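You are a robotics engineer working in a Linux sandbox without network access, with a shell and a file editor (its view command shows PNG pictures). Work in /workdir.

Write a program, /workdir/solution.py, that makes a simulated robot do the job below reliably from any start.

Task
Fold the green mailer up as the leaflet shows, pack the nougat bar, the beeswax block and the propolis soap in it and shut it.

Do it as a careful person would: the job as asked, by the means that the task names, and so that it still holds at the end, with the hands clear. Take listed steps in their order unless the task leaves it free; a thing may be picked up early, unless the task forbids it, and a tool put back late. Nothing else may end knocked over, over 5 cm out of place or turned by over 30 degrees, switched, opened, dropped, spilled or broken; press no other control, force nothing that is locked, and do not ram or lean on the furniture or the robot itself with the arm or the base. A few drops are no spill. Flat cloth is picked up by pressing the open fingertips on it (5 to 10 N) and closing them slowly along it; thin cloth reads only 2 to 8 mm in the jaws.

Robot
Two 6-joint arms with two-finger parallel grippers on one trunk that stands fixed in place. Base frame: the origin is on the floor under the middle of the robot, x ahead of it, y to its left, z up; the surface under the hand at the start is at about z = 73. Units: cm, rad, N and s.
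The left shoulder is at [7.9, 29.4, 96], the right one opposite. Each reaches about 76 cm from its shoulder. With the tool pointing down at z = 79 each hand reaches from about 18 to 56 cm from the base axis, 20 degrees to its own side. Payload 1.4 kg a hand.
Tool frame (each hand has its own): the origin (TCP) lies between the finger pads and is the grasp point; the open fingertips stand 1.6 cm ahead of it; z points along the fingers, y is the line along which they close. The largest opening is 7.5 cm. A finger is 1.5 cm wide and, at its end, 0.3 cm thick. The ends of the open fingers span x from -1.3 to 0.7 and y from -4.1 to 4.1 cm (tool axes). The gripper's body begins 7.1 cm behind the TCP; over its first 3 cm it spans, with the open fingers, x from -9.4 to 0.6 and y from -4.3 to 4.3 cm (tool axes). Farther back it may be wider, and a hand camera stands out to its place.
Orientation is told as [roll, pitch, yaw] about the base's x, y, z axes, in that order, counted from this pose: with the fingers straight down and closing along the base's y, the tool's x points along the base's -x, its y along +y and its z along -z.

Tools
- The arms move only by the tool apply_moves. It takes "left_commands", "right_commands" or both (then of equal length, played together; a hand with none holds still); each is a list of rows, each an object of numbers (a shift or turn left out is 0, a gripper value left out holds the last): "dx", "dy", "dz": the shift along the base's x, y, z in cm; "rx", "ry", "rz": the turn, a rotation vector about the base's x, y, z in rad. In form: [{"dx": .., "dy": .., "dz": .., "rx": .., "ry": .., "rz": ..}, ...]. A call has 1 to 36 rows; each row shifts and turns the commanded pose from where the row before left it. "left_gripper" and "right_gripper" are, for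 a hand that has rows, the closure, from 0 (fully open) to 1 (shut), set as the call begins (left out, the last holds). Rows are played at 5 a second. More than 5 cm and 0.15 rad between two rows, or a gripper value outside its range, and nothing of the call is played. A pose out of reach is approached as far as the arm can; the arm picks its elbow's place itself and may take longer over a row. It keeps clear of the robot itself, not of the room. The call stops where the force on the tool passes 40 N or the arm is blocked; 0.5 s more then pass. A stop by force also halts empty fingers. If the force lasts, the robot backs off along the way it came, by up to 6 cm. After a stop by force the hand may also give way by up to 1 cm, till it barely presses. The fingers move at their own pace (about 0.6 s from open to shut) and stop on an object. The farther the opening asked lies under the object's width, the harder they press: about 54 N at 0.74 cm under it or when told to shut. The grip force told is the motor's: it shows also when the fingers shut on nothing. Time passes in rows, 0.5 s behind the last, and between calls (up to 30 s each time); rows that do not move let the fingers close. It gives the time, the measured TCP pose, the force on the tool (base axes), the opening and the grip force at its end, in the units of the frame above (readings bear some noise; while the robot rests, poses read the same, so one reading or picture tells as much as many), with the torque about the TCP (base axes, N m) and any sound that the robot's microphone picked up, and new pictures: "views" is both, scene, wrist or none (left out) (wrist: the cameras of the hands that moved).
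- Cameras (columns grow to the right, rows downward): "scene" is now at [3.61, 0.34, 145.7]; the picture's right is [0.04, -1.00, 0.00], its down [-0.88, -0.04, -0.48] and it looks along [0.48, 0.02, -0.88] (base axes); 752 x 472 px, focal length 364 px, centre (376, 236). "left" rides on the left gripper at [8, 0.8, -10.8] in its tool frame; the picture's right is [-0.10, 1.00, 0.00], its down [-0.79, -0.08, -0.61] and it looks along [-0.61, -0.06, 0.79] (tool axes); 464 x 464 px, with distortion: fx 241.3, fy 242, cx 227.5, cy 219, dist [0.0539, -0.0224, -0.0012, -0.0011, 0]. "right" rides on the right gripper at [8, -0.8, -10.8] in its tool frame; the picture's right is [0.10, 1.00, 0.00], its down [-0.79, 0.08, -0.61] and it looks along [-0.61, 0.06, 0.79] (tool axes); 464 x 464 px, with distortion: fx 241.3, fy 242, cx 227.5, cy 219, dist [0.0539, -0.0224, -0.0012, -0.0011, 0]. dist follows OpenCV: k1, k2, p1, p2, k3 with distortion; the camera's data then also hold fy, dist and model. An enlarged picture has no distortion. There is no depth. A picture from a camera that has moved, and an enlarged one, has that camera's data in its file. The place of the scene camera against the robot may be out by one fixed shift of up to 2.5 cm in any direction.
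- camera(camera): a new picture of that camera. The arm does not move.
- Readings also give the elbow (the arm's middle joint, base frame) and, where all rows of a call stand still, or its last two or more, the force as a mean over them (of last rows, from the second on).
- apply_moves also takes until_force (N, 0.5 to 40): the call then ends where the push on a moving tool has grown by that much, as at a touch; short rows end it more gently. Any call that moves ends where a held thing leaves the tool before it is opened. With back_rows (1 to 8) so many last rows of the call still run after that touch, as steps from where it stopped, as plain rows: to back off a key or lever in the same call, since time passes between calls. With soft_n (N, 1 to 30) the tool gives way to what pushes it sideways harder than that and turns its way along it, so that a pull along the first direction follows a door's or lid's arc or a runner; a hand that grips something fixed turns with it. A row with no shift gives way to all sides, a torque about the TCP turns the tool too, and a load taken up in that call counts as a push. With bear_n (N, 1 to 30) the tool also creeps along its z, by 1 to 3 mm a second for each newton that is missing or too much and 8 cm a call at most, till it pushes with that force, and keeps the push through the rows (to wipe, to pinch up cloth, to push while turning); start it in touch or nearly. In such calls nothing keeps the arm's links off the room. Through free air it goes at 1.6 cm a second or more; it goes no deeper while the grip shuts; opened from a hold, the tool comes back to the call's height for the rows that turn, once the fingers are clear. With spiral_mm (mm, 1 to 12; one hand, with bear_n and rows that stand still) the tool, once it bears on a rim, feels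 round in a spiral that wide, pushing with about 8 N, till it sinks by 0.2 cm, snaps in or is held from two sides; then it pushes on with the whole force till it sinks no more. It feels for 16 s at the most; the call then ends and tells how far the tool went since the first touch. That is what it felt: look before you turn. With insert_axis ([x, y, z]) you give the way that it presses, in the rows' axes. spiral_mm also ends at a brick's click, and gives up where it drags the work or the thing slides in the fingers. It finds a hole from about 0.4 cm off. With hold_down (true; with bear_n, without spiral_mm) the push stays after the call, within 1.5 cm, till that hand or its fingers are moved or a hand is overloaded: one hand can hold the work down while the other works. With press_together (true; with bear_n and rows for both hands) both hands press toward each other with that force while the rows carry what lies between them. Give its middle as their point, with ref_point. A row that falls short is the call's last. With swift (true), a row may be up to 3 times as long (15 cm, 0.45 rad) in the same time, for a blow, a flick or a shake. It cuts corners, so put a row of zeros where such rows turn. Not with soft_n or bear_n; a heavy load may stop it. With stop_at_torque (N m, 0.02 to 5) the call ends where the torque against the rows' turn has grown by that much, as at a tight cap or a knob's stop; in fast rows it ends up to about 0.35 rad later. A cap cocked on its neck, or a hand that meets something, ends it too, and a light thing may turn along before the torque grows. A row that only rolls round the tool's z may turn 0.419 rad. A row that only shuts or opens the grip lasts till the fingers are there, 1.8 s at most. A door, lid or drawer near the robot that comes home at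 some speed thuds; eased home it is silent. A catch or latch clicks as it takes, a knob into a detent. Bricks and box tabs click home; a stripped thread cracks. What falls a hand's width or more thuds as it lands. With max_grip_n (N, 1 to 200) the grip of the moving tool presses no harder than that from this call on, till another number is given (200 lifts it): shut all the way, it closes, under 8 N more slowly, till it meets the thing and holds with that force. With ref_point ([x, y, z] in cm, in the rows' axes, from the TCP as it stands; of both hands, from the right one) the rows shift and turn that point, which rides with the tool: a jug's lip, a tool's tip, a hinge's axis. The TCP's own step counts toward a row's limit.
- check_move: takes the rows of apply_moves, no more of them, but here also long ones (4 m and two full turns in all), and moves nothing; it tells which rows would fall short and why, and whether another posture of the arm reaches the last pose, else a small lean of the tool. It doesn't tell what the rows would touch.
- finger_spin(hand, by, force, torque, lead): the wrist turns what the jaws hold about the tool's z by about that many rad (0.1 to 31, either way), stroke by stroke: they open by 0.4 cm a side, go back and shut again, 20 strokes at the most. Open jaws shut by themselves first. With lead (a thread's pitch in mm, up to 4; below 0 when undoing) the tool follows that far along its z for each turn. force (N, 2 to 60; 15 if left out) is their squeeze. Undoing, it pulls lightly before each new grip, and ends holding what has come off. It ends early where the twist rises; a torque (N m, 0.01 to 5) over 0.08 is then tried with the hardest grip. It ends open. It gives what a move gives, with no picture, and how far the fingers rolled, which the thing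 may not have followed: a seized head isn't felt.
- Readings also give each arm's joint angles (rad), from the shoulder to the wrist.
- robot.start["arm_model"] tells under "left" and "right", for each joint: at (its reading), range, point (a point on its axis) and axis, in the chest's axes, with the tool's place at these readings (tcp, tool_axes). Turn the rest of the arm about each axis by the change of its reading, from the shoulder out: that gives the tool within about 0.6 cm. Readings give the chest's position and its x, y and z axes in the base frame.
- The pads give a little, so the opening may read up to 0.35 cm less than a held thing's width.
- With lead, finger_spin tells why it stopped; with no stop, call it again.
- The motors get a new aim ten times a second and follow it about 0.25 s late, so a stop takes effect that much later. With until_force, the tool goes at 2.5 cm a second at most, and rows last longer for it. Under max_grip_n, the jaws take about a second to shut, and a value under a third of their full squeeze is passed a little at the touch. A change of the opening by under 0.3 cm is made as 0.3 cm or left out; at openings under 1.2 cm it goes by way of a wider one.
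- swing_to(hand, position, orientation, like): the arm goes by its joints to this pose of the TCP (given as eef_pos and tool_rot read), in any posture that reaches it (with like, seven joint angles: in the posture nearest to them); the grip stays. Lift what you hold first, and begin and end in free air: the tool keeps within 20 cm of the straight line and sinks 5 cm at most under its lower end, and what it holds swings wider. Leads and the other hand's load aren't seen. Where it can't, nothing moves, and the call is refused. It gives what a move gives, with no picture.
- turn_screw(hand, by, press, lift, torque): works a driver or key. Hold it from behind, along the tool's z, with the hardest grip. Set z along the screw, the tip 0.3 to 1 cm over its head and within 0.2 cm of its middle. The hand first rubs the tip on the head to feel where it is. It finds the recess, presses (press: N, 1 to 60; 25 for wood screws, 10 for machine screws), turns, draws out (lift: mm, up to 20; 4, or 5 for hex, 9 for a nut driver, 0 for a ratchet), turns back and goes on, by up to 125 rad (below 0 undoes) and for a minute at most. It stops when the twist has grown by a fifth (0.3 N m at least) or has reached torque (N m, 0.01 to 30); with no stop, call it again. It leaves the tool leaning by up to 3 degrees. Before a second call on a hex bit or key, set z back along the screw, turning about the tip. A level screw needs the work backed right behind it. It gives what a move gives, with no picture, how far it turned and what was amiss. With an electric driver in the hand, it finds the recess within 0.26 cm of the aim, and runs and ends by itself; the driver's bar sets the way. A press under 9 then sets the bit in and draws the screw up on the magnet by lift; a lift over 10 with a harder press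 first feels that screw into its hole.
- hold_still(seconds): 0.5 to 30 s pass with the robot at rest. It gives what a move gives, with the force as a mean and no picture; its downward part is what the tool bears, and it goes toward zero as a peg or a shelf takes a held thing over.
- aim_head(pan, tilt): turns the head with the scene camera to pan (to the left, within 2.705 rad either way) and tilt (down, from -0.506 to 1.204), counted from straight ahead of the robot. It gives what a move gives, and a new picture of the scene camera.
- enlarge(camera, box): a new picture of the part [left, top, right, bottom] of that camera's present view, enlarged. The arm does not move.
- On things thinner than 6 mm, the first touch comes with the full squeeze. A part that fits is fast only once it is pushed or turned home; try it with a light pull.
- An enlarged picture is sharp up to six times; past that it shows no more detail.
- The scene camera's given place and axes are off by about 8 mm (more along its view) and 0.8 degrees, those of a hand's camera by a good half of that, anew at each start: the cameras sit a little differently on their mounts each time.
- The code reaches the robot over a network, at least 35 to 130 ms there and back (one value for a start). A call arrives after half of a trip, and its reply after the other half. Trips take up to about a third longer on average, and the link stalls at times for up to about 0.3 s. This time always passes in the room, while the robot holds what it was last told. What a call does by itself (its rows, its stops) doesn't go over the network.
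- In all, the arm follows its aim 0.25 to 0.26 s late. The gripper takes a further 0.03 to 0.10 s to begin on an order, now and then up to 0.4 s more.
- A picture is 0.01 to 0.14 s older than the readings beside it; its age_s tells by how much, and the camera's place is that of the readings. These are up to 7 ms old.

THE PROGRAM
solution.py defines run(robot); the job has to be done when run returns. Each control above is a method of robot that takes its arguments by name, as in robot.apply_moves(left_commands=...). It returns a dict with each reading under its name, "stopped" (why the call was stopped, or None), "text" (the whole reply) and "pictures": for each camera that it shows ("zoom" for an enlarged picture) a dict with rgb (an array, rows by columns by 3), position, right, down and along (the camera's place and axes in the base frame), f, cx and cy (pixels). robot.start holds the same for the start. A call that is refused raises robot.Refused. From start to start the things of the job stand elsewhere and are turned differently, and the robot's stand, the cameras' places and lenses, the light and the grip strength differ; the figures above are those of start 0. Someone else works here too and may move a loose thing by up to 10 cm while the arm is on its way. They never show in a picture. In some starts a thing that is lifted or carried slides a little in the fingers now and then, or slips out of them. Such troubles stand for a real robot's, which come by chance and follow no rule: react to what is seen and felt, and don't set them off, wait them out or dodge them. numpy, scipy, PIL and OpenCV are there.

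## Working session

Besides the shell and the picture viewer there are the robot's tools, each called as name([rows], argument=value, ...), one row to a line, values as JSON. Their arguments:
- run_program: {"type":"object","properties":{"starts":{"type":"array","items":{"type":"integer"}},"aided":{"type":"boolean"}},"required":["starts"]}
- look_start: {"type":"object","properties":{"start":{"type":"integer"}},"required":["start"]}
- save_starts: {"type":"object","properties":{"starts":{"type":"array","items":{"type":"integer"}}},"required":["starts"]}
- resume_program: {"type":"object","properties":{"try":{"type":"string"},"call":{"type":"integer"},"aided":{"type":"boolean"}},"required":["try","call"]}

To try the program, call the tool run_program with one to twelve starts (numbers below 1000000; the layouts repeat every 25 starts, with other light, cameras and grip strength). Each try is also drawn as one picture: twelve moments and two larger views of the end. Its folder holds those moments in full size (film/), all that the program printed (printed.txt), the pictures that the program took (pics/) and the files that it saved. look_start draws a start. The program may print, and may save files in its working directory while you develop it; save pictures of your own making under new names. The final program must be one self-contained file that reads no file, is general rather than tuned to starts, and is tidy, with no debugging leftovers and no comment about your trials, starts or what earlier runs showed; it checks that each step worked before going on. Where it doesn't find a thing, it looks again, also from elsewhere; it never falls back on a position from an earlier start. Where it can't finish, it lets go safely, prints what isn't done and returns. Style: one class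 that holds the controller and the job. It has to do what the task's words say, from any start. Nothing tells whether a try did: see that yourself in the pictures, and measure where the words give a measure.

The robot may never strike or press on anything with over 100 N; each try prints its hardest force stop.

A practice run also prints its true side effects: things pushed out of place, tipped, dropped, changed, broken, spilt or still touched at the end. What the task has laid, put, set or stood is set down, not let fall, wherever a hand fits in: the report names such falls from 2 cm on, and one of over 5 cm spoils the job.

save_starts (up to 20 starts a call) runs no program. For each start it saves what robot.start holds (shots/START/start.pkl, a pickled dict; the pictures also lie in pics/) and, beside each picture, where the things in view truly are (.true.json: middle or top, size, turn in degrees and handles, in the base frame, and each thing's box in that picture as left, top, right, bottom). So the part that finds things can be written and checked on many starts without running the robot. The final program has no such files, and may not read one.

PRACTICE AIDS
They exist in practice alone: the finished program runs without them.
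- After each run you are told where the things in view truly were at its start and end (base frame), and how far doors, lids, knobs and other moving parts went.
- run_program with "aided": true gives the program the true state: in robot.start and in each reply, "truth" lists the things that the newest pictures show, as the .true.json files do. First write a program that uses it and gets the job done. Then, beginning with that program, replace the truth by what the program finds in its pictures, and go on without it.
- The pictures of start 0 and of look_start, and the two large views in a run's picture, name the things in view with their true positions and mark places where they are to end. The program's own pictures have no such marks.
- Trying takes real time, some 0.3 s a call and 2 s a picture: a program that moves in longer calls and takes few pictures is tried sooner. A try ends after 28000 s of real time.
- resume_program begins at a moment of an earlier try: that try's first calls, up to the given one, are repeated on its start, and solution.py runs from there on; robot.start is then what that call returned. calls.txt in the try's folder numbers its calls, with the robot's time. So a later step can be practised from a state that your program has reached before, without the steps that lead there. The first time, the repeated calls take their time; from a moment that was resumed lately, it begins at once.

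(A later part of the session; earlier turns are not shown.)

```bash
cd /workdir; ls; ls my runs | head -100
```

```text
__pycache__
my
pics
runs
shots
solution.py
start0
my:
am.py
b.sh
blank.png
e.py
e1.py
e10.py
e2.py
e3.py
e4.py
e5.py
e6.py
e7.py
e8.py
e9.py
geo.py
hview.py
ik.py
k.py
kfit.py
last.sh
leaf.png
lib0.py
lib1.py
lib2.py
m.png
m2.png
mock.py
mont.py
mont0.png
mont1.png
mont2.png
rect.png
rect.py
steps.py
t_left.png
t_right.png
top.py
v1.py
v2.py
v3.py
v4.py

runs:
003_start0
004_start10
005_start10
006_start10
007_start10
008_start10
009_start10
010_start10
011_start10
012_start10
013_start10
014_start10
015_start10
016_start10
017_start10
018_start10
019_start10
020_start10
021_start10
022_start10
023_start10
024_start10
025_start10
026_start10
027_start10
028_start10
029_start10
030_start10
031_start10
032_start10
033_start10
034_start15
035_start15
036_start15
037_start15
038_start15
039_start15
040_start15
041_start15
042_start15
043_start15
044_start15
045_start15
046_start15
047_start15
048_start15
049_start15
050_start15
051_start15
052_start15
053_start15
054_start15
055_start15
056_start15
057_start15
058_start15
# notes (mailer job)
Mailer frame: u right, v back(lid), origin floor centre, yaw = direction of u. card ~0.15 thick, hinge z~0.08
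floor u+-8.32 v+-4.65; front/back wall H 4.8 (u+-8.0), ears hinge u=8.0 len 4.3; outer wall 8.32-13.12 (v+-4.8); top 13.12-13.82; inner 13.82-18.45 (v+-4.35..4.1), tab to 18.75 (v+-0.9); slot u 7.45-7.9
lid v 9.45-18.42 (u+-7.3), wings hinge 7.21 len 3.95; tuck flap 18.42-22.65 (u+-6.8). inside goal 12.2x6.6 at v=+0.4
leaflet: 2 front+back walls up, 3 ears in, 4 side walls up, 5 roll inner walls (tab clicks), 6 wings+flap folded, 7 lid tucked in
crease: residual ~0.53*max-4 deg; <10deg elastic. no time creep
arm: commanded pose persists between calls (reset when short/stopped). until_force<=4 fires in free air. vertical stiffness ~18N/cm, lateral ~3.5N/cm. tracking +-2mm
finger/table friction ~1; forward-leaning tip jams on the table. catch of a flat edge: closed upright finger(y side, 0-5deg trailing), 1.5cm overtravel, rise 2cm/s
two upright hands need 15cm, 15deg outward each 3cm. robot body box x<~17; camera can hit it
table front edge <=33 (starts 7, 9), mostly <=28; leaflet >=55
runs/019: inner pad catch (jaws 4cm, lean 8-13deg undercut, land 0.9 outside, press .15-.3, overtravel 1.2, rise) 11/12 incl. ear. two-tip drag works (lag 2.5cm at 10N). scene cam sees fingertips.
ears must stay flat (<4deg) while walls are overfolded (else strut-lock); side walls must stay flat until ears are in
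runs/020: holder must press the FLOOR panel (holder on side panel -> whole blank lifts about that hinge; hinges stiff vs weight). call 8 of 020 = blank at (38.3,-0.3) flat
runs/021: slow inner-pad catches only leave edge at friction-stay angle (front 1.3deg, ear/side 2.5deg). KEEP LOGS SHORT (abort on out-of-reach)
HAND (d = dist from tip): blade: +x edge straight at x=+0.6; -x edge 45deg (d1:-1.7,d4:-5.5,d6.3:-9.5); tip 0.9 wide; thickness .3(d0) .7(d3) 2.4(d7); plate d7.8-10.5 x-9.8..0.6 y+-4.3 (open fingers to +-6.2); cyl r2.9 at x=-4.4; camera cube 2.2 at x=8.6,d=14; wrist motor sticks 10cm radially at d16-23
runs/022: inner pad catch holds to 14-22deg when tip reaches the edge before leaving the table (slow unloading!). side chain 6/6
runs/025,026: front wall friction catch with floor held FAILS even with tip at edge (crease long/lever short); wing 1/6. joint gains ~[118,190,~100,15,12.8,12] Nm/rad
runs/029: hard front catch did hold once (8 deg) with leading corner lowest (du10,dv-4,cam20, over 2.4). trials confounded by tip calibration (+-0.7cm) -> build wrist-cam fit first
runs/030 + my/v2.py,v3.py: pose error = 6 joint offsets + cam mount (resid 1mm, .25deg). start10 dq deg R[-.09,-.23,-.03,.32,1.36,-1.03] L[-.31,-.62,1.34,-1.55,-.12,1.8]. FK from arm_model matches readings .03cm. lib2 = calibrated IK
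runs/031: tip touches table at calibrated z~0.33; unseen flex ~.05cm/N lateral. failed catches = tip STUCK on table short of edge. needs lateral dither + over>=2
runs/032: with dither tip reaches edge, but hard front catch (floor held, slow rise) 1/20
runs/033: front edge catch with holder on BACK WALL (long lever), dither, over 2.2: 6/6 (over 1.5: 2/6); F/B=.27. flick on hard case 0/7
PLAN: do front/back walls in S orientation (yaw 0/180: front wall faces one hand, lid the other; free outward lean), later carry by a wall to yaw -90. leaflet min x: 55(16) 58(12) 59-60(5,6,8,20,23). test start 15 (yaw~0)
runs/034,035: start15 LEFT arm is really ~6.5deg off (not due to joint limit) -> wrist fit needs coarse +-60px search. far+high+upright hits joint 4 end
```

```bash
cd /workdir; cat my/am.py; cat my/lib2.py
```

```text
AM={'left': {'at': [0.28397, 0.23562, 0.0, 1.5591, 1.34652, 1.57324, 0.28205], 'point': [[6.0, 30.0, -4.09], [7.92, 29.44, 0.0], [7.92, 29.44, 0.0], [13.83, 27.71, 25.67], [38.04, 20.64, 26.08], [41.84, 19.54, 18.69], [38.05, 20.65, 15.15]], 'axis': [[0.0, 0.0, -1.0], [0.2802, 0.9599, 0.0], [0.0, 0.0, 0.0], [0.2802, 0.9599, 0.0], [0.2802, 0.9599, 0.0], [0.96, -0.2802, 0.0005], [-0.0012, -0.0023, 1.0]], 'tcp': [33.67, 20.69, 2.05], 'tool_axes': [[-1.0, 0.002, -0.0012], [0.002, 1.0, 0.0023], [0.0012, 0.0023, -1.0]], 'range': [[-2.58309, 3.01942], [-1.53589, 2.05949], [0.0, 0.0], [0.03491, 3.05433], [-1.53589, 1.53589], [0.03491, 3.10669], [-2.05949, 2.05949]]}, 'right': {'at': [0.75259, 0.26442, 0.0, 1.51215, 1.36066, 1.57289, 0.74962], 'point': [[6.0, -30.0, -4.09], [7.46, -28.63, 0.0], [7.46, -28.63, 0.0], [12.49, -23.92, 25.48], [30.89, -6.68, 26.35], [33.8, -3.96, 18.97], [30.94, -6.66, 15.42]], 'axis': [[0.0, 0.0, 1.0], [-0.6835, 0.7299, 0.0], [0.0, 0.0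, 0.0], [-0.6835, 0.7299, 0.0], [-0.6835, 0.7299, 0.0], [-0.7299, -0.6835, -0.0045], [0.0048, 0.0015, -1.0]], 'tcp': [26.6, -6.65, 2.3], 'tool_axes': [[-1.0, -0.0029, -0.0048], [-0.003, 1.0, 0.0015], [0.0048, 0.0015, -1.0]], 'range': [[-2.58309, 3.01942], [-1.53589, 2.05949], [0.0, 0.0], [0.03491, 3.05433], [-1.53589, 1.53589], [0.03491, 3.10669], [-2.05949, 2.05949]]}}
DQ={'right':[-.31,.07,-1.18,1.51,-.04,-2.72,-.17,0,-.3],'left':[-.08,-.34,.1,-4.98,-2.6,2.2,-1.79,1.17,.07]}
import numpy as np
from scipy.spatial.transform import Rotation as Rot
D=np.pi/180; H=('left','right'); SG={'left':-1,'right':1}; HAND={-1:'left',1:'right'}; J6=[0,1,3,4,5,6]; TIP=1.8; KJ=np.array([25000,35000,35000,1600,1280,1280.])
def sn(a): return np.sin(a*D)
def cs(a): return np.cos(a*D)
def rpy(r,p,y): return Rot.from_euler('xyz',[r,p,y]).as_matrix()@np.diag([-1.,1,-1])
def rv(R): return Rot.from_matrix(R).as_rotvec()
def ex(v): return Rot.from_rotvec(v).as_matrix()
def Rz(a): return ex([0,0,a])
def r_(a,n=2): return np.round(a,n).tolist()
def P_(*a):
    with open('log.txt','a') as f: print(' '.join(map(str,a)).replace(', ',','),file=f)
def ori(du,dv,cam):
    z=-np.array([np.tan(du*D),np.tan(dv*D),1]); z/=np.linalg.norm(z)
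    x=np.array([cs(cam),sn(cam),0]); x-=z*(x@z); x/=np.linalg.norm(x)
    return np.array([x,np.cross(z,x),z]).T
def arc(a0,a1,step=12): return np.linspace(a0,a1,max(2,int(abs(a1-a0)/step)+1))
def fk(h,q):
    m=AM[h]; R=np.eye(3); t=np.zeros(3); pts=[];ax=[]
    for k,j in enumerate(J6):
        p=R@m['point'][j]+t; a=R@m['axis'][j]; a/=np.linalg.norm(a); pts.append(p); ax.append(a)
        Q=ex(a*(q[k]-m['at'][j])); R=Q@R; t=Q@(t-p)+p
    P=R@m['tcp']+t; ax=np.array(ax)
    return P+[0,0,96],R@Rot.from_matrix(np.array(m['tool_axes']).T).as_matrix(),np.c_[np.cross(ax,P-pts),ax].T
def ik(h,P,R,q):
    q=np.array(q,float); W=np.array([1,1,1,15,15,15.])
    for _ in range(25):
        p,r,Jm=fk(h,q); e=np.r_[P-p,rv(R@r.T)]*W; A=Jm*W[:,None]
        if np.abs(e).max()<.01: break
        q+=np.clip(np.linalg.solve(A.T@A+np.eye(6),A.T@e),-.3,.3)
    return q
AB={'front wall':'F','back wall':'B','lid':'L','tuck flap':'T','front ear':'fe','back ear':'be','outer wall':'o','wall top':'t','inner wall':'i','lid wing':'w'}
class B:
    def __init__(s,robot,frame=None):
        s.rb=robot; s.r=robot.start; s.tr={}; s.fresh=set(); s.note(s.r); s.dq={h:np.radians(DQ[h][:6]) for h in H}; s.sh={h:np.array(DQ[h][6:]) for h in H}; s.turn=0; s.cmd={}; s.raw={}; s.held={}; s.nshort=0
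        for h in H: s.sync(h)
        s.cam('scene')
        if frame: s.yaw=frame[2]*D; s.M=Rz(s.yaw); s.o=np.r_[frame[:2],73.0]
        else: s.frame()
    def sync(s,h): s.raw[h]=np.array(s.r[h+'_eef_pos'],float), rpy(*s.r[h+'_tool_rot']); s.cmd[h]=s.pose(h)
    def note(s,r):
        if r.get('truth'): s.fresh={t['name'].replace('green mailer ','') for t in r['truth']}
        for t in r.get('truth') or []: s.tr[t['name'].replace('green mailer ','')]=t
        if 'left_eef_pos' in r: s.r=r
        if 'scene' in r.get('pictures',{}): s.sc=r['pictures']['scene']
        return r
    def q(s,h): return np.array(s.r[h+'_joint angles'])[J6]
    def pose(s,h):
        P,R,_=fk(h,s.q(h)+s.dq[h]); return P+s.sh[h]+s.r[h+'_eef_pos']-fk(h,s.q(h))[0],R
    def frame(s,turn=None):
        if turn is not None: s.turn=turn
        m=s.tr['green mailer']; s.yaw=(m['yaw']+s.turn)*D; s.M=Rz(s.yaw); s.o=np.r_[m['centre'][:2],73.0]
    def W(s,u,v,z): return s.o+s.M@np.array([u,v,z],float)
    def T(s,sg,u,v,z,du=0,dv=0,cam=-90,y=0,F=(0,0,0),x=0.15):
        R=s.M@ori(sg*du,dv,cam if sg>0 else 180-cam); t=R@[x,sg*y,TIP]
        F=s.M@(np.array(F,float)*[sg,1,1])
        return s.W(sg*u,v,z)-t,R,np.r_[F,np.cross(t,F)]
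    def tip(s,h,y=0,x=0.15):
        P,R=s.pose(h); return s.M.T@(P+R@[x,SG[h]*y,TIP]-s.o)*[SG[h],1,1]
    def mv(s,sg,path,**kw): return s.go(**{HAND[sg]:[s.T(sg,*p) for p in path]},**kw)
    def grip(s,sg,w,n=3,**kw):
        h=HAND[sg]; return s.go(**{h:s.cmd[h],h+'_gripper':1-w/7.5},n=n,**kw)
    def up(s,sg,z,**kw):
        h=HAND[sg]; P,R=s.cmd[h][:2]; return s.go(**{h:(P+[0,0,z],R)},**kw)
    def go(s,v=3.0,w=0.13,n=None,tag='',**kw):
        paths={h:kw.pop(h) for h in H if h in kw}
        paths={h:(p if isinstance(p,list) else [p]) for h,p in paths.items()}
        K=max(len(p) for p in paths.values())
        rows={h:[] for h in paths}; cur=dict(s.raw); q={h:s.q(h) for h in paths}
        for k in range(K):
            d={}
            for h,p in paths.items():
                P,R,*F=p[min(k,len(p)-1)]; q[h]=ik(h,P-s.sh[h],R,q[h]); P,R,_=fk(h,q[h]-s.dq[h]+(F[0]@fk(h,q[h])[2]/KJ if F else 0))
                d[h]=(P-cur[h][0],rv(R@cur[h][1].T)); cur[h]=(P,R)
            m=n or max(1,int(np.ceil(max(max(np.linalg.norm(a)/v,np.linalg.norm(b)/w) for a,b in d.values())-.02)))
            for h,(a,b) in d.items():
                rows[h]+=[dict(zip(('dx','dy','dz','rx','ry','rz'),map(float,np.r_[a,b]/m)))]*m
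        N=len(next(iter(rows.values()))); views=kw.pop('views',None)
        for i in range(0,N,36):
            a=dict(kw)
            if views and i+36>=N: a['views']=views
            r=s.note(s.rb.apply_moves(**{h+'_commands':rows[h][i:i+36] for h in rows},**a))
            bad=r['stopped'] or 'short by' in r['text']
            if bad: break
        for h in paths:
            if bad: s.sync(h)
            else: s.raw[h]=cur[h]; s.cmd[h]=paths[h][-1]
        if r['stopped'] and 'held thing' in r['stopped']: P_('slipstop'); return s.go(v=v,w=w,n=2,**{h:paths[h][-1] for h in paths})
        if tag or bad or 'sound' in r['text'] or 'click' in r['text']: s.log(tag,paths,r)
        if 'short by' in r['text']:
            s.nshort+=1
            if s.nshort>2: raise RuntimeError('reach')
        return r
    def log(s,tag,hs,r):
        o=f"[{r.get('t')}] {tag} "
        for h in hs:
            P,R=s.pose(h)
            o+=f"{h[0]}:{r_(s.tip(h))} e{r_(s.M.T@(P-s.cmd[h][0]),1)} F{np.round(s.M.T@s.r[h+'_contact_force']).astype(int).tolist()} w{s.r[h+'_width']:.1f} "
        if r['stopped']: o+=' STOP '+str(r['stopped'])
        for k in r:
            if k not in ('t','text','stopped','truth','pictures','arm_model') and not k.startswith(('left_','right_','chest','head')) and 'allow a turn' not in k and 'mean' not in k and 'stops so' not in k: o+=f' <{k[:12]}={r[k]}>'[:110]
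        P_(o, s.ang())
    def A(s,n): return s.tr[n]['now'] if n in s.fresh and not getattr(s.rb,'mock',0) else np.nan
    def ang(s):
        def ab(n):
            w=n.split(' ',1); return w[0][0].upper()+AB[w[1]] if w[0] in H else AB[n]
        m=s.tr.get('green mailer')
        return ((f"| M{r_(s.M.T@(m['centre']-s.o),1)} {m['yaw']+s.turn-s.yaw/D:.0f} t{m['tilt']} " if m else ''))+' '.join(f"{ab(n)}={t['now']:.0f}"+('' if n in s.fresh else '?') for n,t in sorted(s.tr.items()) if 'now' in t and abs(t['now'])>3.5 and (n in s.fresh or n.endswith(('t wall','k wall','lid','flap'))))
    def zoom(s,u,v,z,half=8):
        c=s.sc; d=s.W(u,v,z)-c['position']; z=d@c['along']; x=c['cx']+c['f']*(d@c['right'])/z; y=c['cy']+c['f']*(d@c['down'])/z; h=half*c['f']/z
        return s.note(s.rb.enlarge(camera='scene',box=[max(0,int(x-h*1.59)),max(0,int(y-h)),min(752,int(x+h*1.59)),min(472,int(y+h))]))
    def cam(s,c): return s.note(s.rb.camera(camera=c))
    def wz(b,sg,y=0,half=45):
        p=np.array([0,sg*y,1.6])-[8,-0.8*sg,-10.8]; x=227.5+241*(p@[0.1*sg,1,0])/(p@[-.61,.06*sg,.79]); yy=219+242*(p@[-.79,.08*sg,-.61])/(p@[-.61,.06*sg,.79])
        return b.note(b.rb.enlarge(camera=HAND[sg],box=[int(x-half),int(yy-half),int(x+half),int(yy+half)]))
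    def hold(b,sg,u,v,du=15,dv=0,F=(0,0,-20),z=3,tag='hold',cam=-90):
        h=HAND[sg]; o=(du,dv,cam,0); b.mv(sg,[(u,v,z,*o),(u,v,1,*o)],**{h+'_gripper':1}); b.mv(sg,[(u,v,0.1,*o,(0,0,-3))],v=0.7)
        b.held[h]=(u,v,0.1,*o); b.mv(sg,[(u,v,0.1,*o,F)],v=1,tag=tag)
    def unhold(b,sg,z=3):
        p=b.held[HAND[sg]]; b.mv(sg,[p,(*p[:2],z,*p[3:])],v=1.2)
    def st(b,tag,sg,y=0):
        h=HAND[sg]; o=HAND[-sg]
        P_(tag,r_(b.tip(h,y)),'e',r_(b.M.T@(b.pose(h)[0]-b.cmd[h][0])*[sg,1,1],1),'F',np.round(b.M.T@b.r[h+'_contact_force']*[sg,1,1]).astype(int).tolist(),'oth',r_(b.tip(o),1),np.round(b.M.T@b.r[o+'_contact_force']*[-sg,1,1]).astype(int).tolist(),b.ang())
```

```bash
cd /workdir; cat my/steps.py; cat my/last.sh; cat my/b.sh; cat my/mock.py
```

```text
def drag(b,pts,goal,lean=20,dv=-15,N=5):
    def at(z,f=0): return dict(left=b.T(-1,*pts[0],z,lean,dv,-90,0,(0,0,-f)),right=b.T(1,*pts[1],z,lean,dv,-90,0,(0,0,-f)))
    b.go(**at(5),left_gripper=1,right_gripper=1); b.go(**at(1)); b.go(**at(.1,N),v=.6,tag='press')
    a=np.r_[b.o[:2],b.yaw]; g=np.r_[goal[:2],goal[2]*D]; L=[];R=[]
    for t in np.linspace(0,1,9)[1:]:
        x=a+(g-a)*t; b.o[:2]=x[:2]; b.yaw=x[2]; b.M=Rz(x[2]); k=at(.1,N); L.append(k['left']); R.append(k['right'])
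    b.go(left=L,right=R,v=1.2,tag='drag'); b.go(**at(0.7),v=0.1); b.go(**at(4),tag='rel')
def catch(b,sg,u,v,o,over=2.3,pz=-0.1,sl=2):
    h=HAND[sg]
    def p(d,z,s=0): return (u+d,v+s,z,*o)
    b.mv(sg,[p(0.5,3.0,sl),p(0.5,1.0,sl)],**{h+'_gripper':1-2*abs(o[3])/7.5}); b.mv(sg,[p(0.5,pz,sl)],v=1)
    b.mv(sg,[p(-0.9,pz,-sl*.3),p(-0.9,pz,sl*.2),p(-over,pz)],v=0.6); b.st('edge',sg,o[3])
def wallp(a,r,v,du,k=0,u0=4.65):
    f=k*(0.47*a+5)*D/r; g=min(a,140)
    return (u0+r*cs(a)+.15*sn(a),v,0.08+r*sn(a)-.15*cs(a),du,0,-90,0,(-f*sn(g),0,f*cs(g)))
def carry(b,sg,p,goal,lift=0.3):
    h=HAND[sg]; q=lambda dz:(p[0],p[1],p[2]+dz,*p[3:]); hi=(p[0]+5*np.tan(p[3]*D),p[1]+5*np.tan(p[4]*D),p[2]+5,*p[3:])
    b.mv(sg,[(hi[0],hi[1],10,*p[3:]),hi,p],**{h+'_gripper':0.6}); b.grip(sg,0,4,max_grip_n=30); b.st('grip',sg)
    a=np.r_[b.o[:2],b.yaw]; g=np.r_[goal[:2],goal[2]*D]; L=[]
    for t in np.linspace(0,1,9)[1:]:
        x=a+(g-a)*t; b.o[:2]=x[:2]; b.yaw=x[2]; b.M=Rz(x[2]); L.append(b.T(sg,*q(lift)))
    b.go(**{h:L+[b.T(sg,*p)]}); b.grip(sg,2.5,max_grip_n=200); b.mv(sg,[hi,(hi[0],hi[1],10,*p[3:])]); b.st('turned',sg)
def earp(e,f,s,h=1.8,W=72,du=50,cam=0,gap=0.35):
    "e=-1 front, +1 back"
    n=s*sn(f)-gap*cs(f)
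    return (8+s*cs(f)+gap*sn(f),e*(4.65+h*cs(W)-n*sn(W)),0.08+h*sn(W)+n*cs(W),du,0,cam)
def jaw(b,sg,v,outer,inner,dv=-25,**kw):
    "outer and inner finger pads at the given (u,z)"
    d=np.subtract(inner,outer); w=np.hypot(*d); du=np.degrees(np.arctan2(d[1],-d[0]))
    b.mv(sg,[(outer[0],v,outer[1],du,dv,-90,-w/2)],**{HAND[sg]+'_gripper':1-w/7.5},**kw)
def fw(W,r=1.6,u=3.6,du=32): return (u+(r-1.6)*np.tan(du*D),-4.65-r*cs(W),0.08+r*sn(W),du,W-90,0)
def rolled(b,sg,pose,rho):
    P,R,F=pose; c=b.W(sg*8.32,0,0); Q=ex(b.M@[0,sg*rho*D,0]); return c+Q@(P-c),Q@R,F
def takewall(b,sg,W):
    b.mv(sg,[fw(W,10),fw(W,6),fw(W)],**{HAND[sg]+'_gripper':0.6}); b.grip(sg,0,4); b.st('grip',sg)
def ears(b,A):
    for e,W in ((-1,74),(1,66)):
        b.mv(A,[(16,e*7,8,50,0,0),(14,e*7,2,50,0,0),earp(e,-15,3.1,W=W)],**{HAND[A]+'_gripper':1})
        b.mv(A,[earp(e,f,3.1,W=W) for f in (30,60,90,115,135,150)],v=1.3); b.st('ear',A)
        b.mv(A,[earp(e,f,s,W=W) for f,s in ((120,3.1),(85,3.3),(55,4))]+[(14,e*2,5,50,0,0)],v=1.5); b.st('rel',A)
def raise_(b,A,v=-1.8):
    hb=HAND[-A]
    b.go(**{hb:rolled(b,-A,b.T(-A,*fw(75)),8)})
    b.mv(A,[(21,v,4,60),(20,v,1.5,60),(16.0,v,1.5,60)],**{HAND[A]+'_gripper':1})
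    b.go(**{hb:b.T(-A,*fw(75)),HAND[A]:b.T(A,15,v,3.6,60)},n=3)
    b.mv(A,[(12,v,6.4,60),(8.3,v,7.5,50)],v=1.5); b.st('up',A)
    b.mv(A,[(13,v,6.4,60),(18,v,4.5,60),(20,v,6,55),(19,v,11,40)]); b.st('raised',A)
def roll(b,A,v=-1.0,dv=-15,N=20):
    b.mv(A,[(20,v,10,45),(20,v,5,60),(15.5,v,4,60),(12,v,6.4,60),(8.5,v,7.5,50)],**{HAND[A]+'_gripper':1}); b.st('up',A)
    jaw(b,A,v,(11.5,3.6),(7.5,8),dv=0,n=3)
    for o,i,d in (((8.7,2.4),(5,6.8),0),((8.6,2.2),(4.7,4.9),dv/2),((8.6,1.9),(5.1,2.9),dv),((8.6,1.1),(4.9,1.3),dv),((8.55,0.8),(5.6,0.8),dv)): jaw(b,A,v,o,i,dv=d,n=4)
    b.mv(A,[(7.97,v,1.0,0,dv,-90,0)],n=5,max_grip_n=N,**{HAND[A]+'_gripper':1}); b.st('pinch',A)
def be(W,s=3.0,h=1.6,F=0): return (8,4.65+h*cs(W)-s*sn(W),.15+h*sn(W)+s*cs(W),0,-25+90-W,-90,0,(0,0,-F))
def G(sg,w): return {HAND[sg]+'_gripper':1-w/7.5}
def ep(e,W,dv,s=3.0,h=1.6,F=0): return (8,e*(4.65+h*cs(W)-s*sn(W)),.15+h*sn(W)+s*cs(W),0,dv,-90,0,(0,0,-F))
def right_(b,A,e,W0):
    "grip the ear (e=+1 back, -1 front) and push it down"
    dv=lambda W:-21+e*(90-W)*1
    p=ep(e,W0,dv(W0)); b.mv(A,[(8.8,p[1]+4*np.tan(p[4]*D),7,3,p[4],-90),(8.5,*p[1:])],**G(A,4)); b.mv(A,[p],n=4,max_grip_n=200,**G(A,0)); b.st('ear',A)
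    b.mv(A,[ep(e,W,dv(W),F=F) for W,F in ((78,6),(90,10),(95,12))],n=3); b.cam('scene'); b.st('down',A)
def leave(b,A,w=3,far=True):
    h=HAND[A]; t=b.tip(h); b.mv(A,[(8,t[1],t[2],0,-23,-90)],n=2); b.grip(A,w,max_grip_n=200); b.mv(A,[(8.5,t[1]-.42*(7-t[2]),7,4,-23,-90)]+[(14,-1,11,25,-10,-90)]*far)
def twoear(b,A,dv=-45):
    "hand -A holds the front wall and then the ears; A rights the walls"
    b.mv(A,[(12,1,10,10,0,-90)]); right_(b,A,1,62); b.frame()
    b.grip(-A,3); b.mv(-A,[fw(75,9),(13,-2,10,15,-30,-60),(9,.6,7,0,dv,-90),(9,1.6,4,0,dv,-90),(8.8,1.6,.8,0,dv,-90)],**G(-A,5)); b.st('round',-A)
    b.mv(-A,[(8,1.6,.7,0,dv,-90)],n=4,**G(-A,.7)); b.mv(-A,[(8,.5,.7,0,-35,-90)],n=3); b.grip(-A,0,3); b.grip(-A,0,2,max_grip_n=4); b.st('light',-A); P_(b.r[HAND[-A]+'_width'],b.r[HAND[-A]+'_grasp_force'])
    leave(b,A,4,False); b.cam('scene'); b.st('rel',A); b.frame(); right_(b,A,-1,71)
    b.grip(-A,0,3,max_grip_n=200); leave(b,A); b.cam('scene'); b.st('free',A)
def leave2(b,A,dv=-35):
    t=b.tip(HAND[A]); b.grip(A,4,max_grip_n=200); b.mv(A,[(8.5,t[1]-1,7,0,dv,-90),(14,-1,11,25,-10,-90)])
def roll2(b,A,v=0,dv=-22,N=15):
    b.mv(A,[(21,v,10,45),(20.5,v,2.5,60),(15.5,v,2.2,60),(12,v,6.4,60),(8.5,v,7.5,50)],**G(A,0))
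    for o,i,d in (((11.5,3.6),(7.5,8),0),((8.7,2.4),(5,6.8),0),((8.6,2.2),(4.7,4.9),dv/2),((8.6,1.9),(5.1,2.9),dv),((8.6,1.3),(4.9,1.5),dv),((8.55,1.2),(5.6,1.2),dv)): jaw(b,A,v,o,i,dv=d,n=4)
    o=(0,dv,-90,0)
    b.mv(A,[(7.95,v,1.7,*o)],n=4,max_grip_n=200,**G(A,0)); b.st('pinch',A); b.grip(A,0,2,max_grip_n=N); P_(b.r[HAND[A]+'_width'],b.r[HAND[A]+'_grasp_force'])
    for z in (1.0,.5,0):
        r=b.mv(A,[(7.9,v,z,*o)],n=3); b.st(z,A)
    b.mv(A,[(7.9,v,b.tip(HAND[A])[2],*o)],n=2)
class Sub:
    def __init__(s,b,lam,gam=None): s.b=b; s.a=lam,gam
    def __enter__(s):
        b=s.b; s.old=b.o,b.M; lam,gam=s.a; b.o=b.W(0,4.65,4.94); b.M=b.M@ex([lam*D,0,0])
        if gam is not None: b.o=b.W(0,0,8.97); b.M=b.M@ex([gam*D,0,0])
    def __exit__(s,*a): s.b.o,s.b.M=s.old
def TS(b,lam,sg,*p,gam=None):
    with Sub(b,lam,gam): return b.T(sg,*p)
def pick(b,sg,name,lean=15):
    h=HAND[sg]; t=b.tr[name]; old=b.o,b.M; y=-90+sg*(((t['yaw']+90)*sg+140)%180-140)
    b.o=np.r_[t['centre'][:2],73.]; b.M=Rz(y*D); o=(lean,0,0); w=t['size'][1]
    b.mv(sg,[(2.5,0,9,*o),(.5,0,3,*o)],**G(sg,w+2.5)); b.mv(sg,[(-.2,0,.55,*o)],v=1); b.grip(sg,0,7,max_grip_n=4); P_(name,b.r[h+'_width'],b.r[h+'_grasp_force'],r_(b.tip(h)))
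    b.mv(sg,[(0,0,7.5,*o)]); b.o,b.M=old; return w
def put(b,sg,u,v,w,lean=15):
    o=(lean,0,0); b.mv(sg,[(u+13,v-1,7.5,*o),(u,v,7,*o),(u-.2,v,2,*o)]); b.mv(sg,[(u-.2,v,.85,*o)],v=.6); b.st('put',sg); b.grip(sg,w+.5,3,max_grip_n=200)
def pack(b):
    o=(15,0,0); away=[(1,-1,8,*o),(18,-3,12,25,0,0)]
    w=pick(b,-1,'nougat bar'); put(b,-1,0,1,w); b.mv(-1,[(.5,1,3.2,*o)]); b.mv(-1,[(.5,-2,3.2,*o)],**G(-1,1)); b.mv(-1,[(0,-2,.9,*o)]); b.mv(-1,[(0,-.7,.9,*o)],n=4,**G(-1,4.4)); b.grip(-1,3); b.mv(-1,away); b.cam('scene'); b.frame(); P_(r_(b.M.T@(b.tr['nougat bar']['centre']-b.o)))
    for sg,n in ((-1,'beeswax block'),(1,'propolis soap')):
        w=pick(b,sg,n); put(b,sg,3.2,-1,w); b.mv(sg,[(4.5,-1,7,*o),away[1]]); b.cam('scene'); b.frame(); P_(r_(b.M.T@(b.tr[n]['centre']-b.o)),b.tr[n]['tilt'],b.ang())
def wingp(f,s=3.0,a=5.6,du=55,gap=.35,k=0):
    F=k*(0.47*f+5)*D/s
    return (7.21+s*cs(f)+gap*sn(f),-s*sn(f)+gap*cs(f),a,du,0,0,0,(-F*sn(f),-F*cs(f),0))
def flapp(g,r=3.1,u=1,du=48,dv=0,gap=.4,k=0):
    F=k*(0.47*g+5)*D/r; p=np.array([-r*sn(g)+gap*cs(g),8.97+r*cs(g)+gap*sn(g)])
    return (u,*p,du,dv,0,0,(0,-F*cs(min(g,115)),-F*sn(min(g,115))))
def crease(b,lam=-10):
    with Sub(b,lam):
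        b.mv(-1,[(17,0,8,60,0,0),(13,0,6.3,68,0,0),(5.4,0,4,68,0,0)],**G(-1,4)); b.grip(-1,0,4,max_grip_n=200); b.st('lid',-1)
        b.mv(1,[(16,0,9,55,0,0),(14,2.5,6.5,55,0,0),wingp(-25)],**G(1,0))
        b.mv(1,[wingp(f,k=10) for f in (30,60,90,120)],v=1.5); b.st('wing',1); b.mv(1,[wingp(80),wingp(40,3.5),(14,-2,8,55,0,0),(12,1,13,55,-10,0),(7.5,2.2,13,55,-10,0),flapp(-25)]); b.st('rel',1)
        for g in ((30,60,90),(115,135),(150,)): b.mv(1,[flapp(x,k=18) for x in g],v=1.5); b.st('flap',1)
        b.mv(1,[flapp(110),flapp(70),flapp(40,4.5),(5,-7,15,45,0,0)]); b.st('rel',1); b.zoom(0,0,4,14)
    with Sub(b,lam,68):
        b.mv(1,[(6,0,8,35,0,0),(2,0,1.6,35,0,0)],**G(1,4)); b.grip(1,0,4); b.st('flappinch',1)
    with Sub(b,lam):
        b.grip(-1,3); b.mv(-1,[(14,0,7,68,0,0)]); b.mv(-1,[(14,2.5,6.5,55,0,0),wingp(-25,a=6.3)],**G(-1,0))
        b.mv(-1,[wingp(f,a=6.3,k=10) for f in (30,60,90,120)],v=1.5); b.st('wing',-1); b.mv(-1,[wingp(80,a=6.3),wingp(40,3.5,a=6.3),(13,-2,8,55,0,0)]); b.st('rel',-1)
    with Sub(b,lam,68):
        b.grip(1,3); b.mv(1,[(6,0,8,35,0,0)])
    with Sub(b,lam): b.mv(1,[(14,-4,12,55,0,0),(13,-2,8,55,0,0)],**G(1,0))
    b.cam('scene'); b.st('creased',1); b.zoom(0,3,7,14)
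d=$(ls -d /workdir/runs/* | tail -1); echo $d; cut -c1-230 $d/log.txt | head -70; tail -1 $d/calls.txt | cut -c1-100
python /workdir/my/mont.py ${1:-2} ${2:-600} 0.7 $(ls $d/pics/*zoom.png | tail -${3:-6})
cd /workdir; cat my/am.py my/lib2.py my/steps.py my/e.py > solution.py; python -m py_compile solution.py
"offline kinematic check: python my/mock.py x y yaw"
import sys,numpy as np,os
os.chdir('/tmp'); 
if os.path.exists('log.txt'): os.remove('log.txt')
G={}; exec(open('/workdir/solution.py').read(),G); fk,ik,AM,J6,H,Rot,ex=[G[k] for k in 'fk ik AM J6 H Rot ex'.split()]
class R:
    mock=1
    def __init__(s,x,y,yaw):
        s.q={h:np.array(AM[h]['at'])[J6] for h in H}; s.p={h:fk(h,s.q[h])[:2] for h in H}; s.m=dict(name='green mailer',centre=[x,y,73.1],yaw=yaw,tilt=0); s.n=0; s.t=0; s.start=s.rep()
    def rep(s):
        r=dict(t=s.t,stopped=None,text='',truth=[s.m]+[dict(name=n,centre=np.array(c),yaw=y,tilt=0,size=[5,3]) for n,c,y in (('nougat bar',[41.9,25.3,73],0),('beeswax block',[56.5,21.8,73],171),('propolis soap',[33,-20.4,73],-159))],pictures={'scene':dict(position=np.array([3.6,0,146]),along=np.array([.48,0,-.88]),right=np.array([0,-1,0]),down=np.array([-.88,0,-.48]),f=364,cx=376,cy=236)})
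        for h in H:
            r[h+'_eef_pos']=s.p[h][0]; r[h+'_tool_rot']=Rot.from_matrix(s.p[h][1]@np.diag([-1,1,-1])).as_euler('xyz'); r[h+'_joint angles']=np.insert(s.q[h],2,0); r[h+'_contact_force']=np.zeros(3); r[h+'_width']=r[h+'_grasp_force']=0
        return r
    def camera(s,**k): return s.rep()
    enlarge=camera
    def apply_moves(s,**k):
        for h in H:
            worst=(9,0)
            for row in k.get(h+'_commands',[]):
                P=s.p[h][0]+[row[a] for a in('dx','dy','dz')]; Q=ex([row[a] for a in('rx','ry','rz')])@s.p[h][1]; s.p[h]=P,Q
                s.q[h]=ik(h,P,Q,s.q[h]); rg=np.array(AM[h]['range'])[J6]; m=np.minimum(s.q[h]-rg[:,0],rg[:,1]-s.q[h])
                if np.linalg.norm(fk(h,s.q[h])[0]-P)>.2: m[2]=-1
                if m.min()<worst[0]: worst=(m.min(),m.argmin()+1,P.round().tolist())
            if worst[0]<0.12:
                import traceback; print(h,'margin %.0f deg joint %d'%(np.degrees(worst[0]),worst[1]),worst[2],[f'{f.name}:{f.lineno}' for f in traceback.extract_stack()[1:-2]])
        s.t+=.5+.2*max(len(k.get(h+'_commands',[])) for h in H); return s.rep()
B=G['B']; fr=B.frame
def frame(s,turn=None):
    if hasattr(s,'o'): s.rb.m.update(centre=[*s.o[:2],73.1],yaw=np.degrees(s.yaw)-s.turn)
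    fr(s,turn)
B.frame=frame; B.A=lambda s,n:np.nan
r=R(*map(float,sys.argv[1:4])); G['run'](r); print('t',r.t)
```

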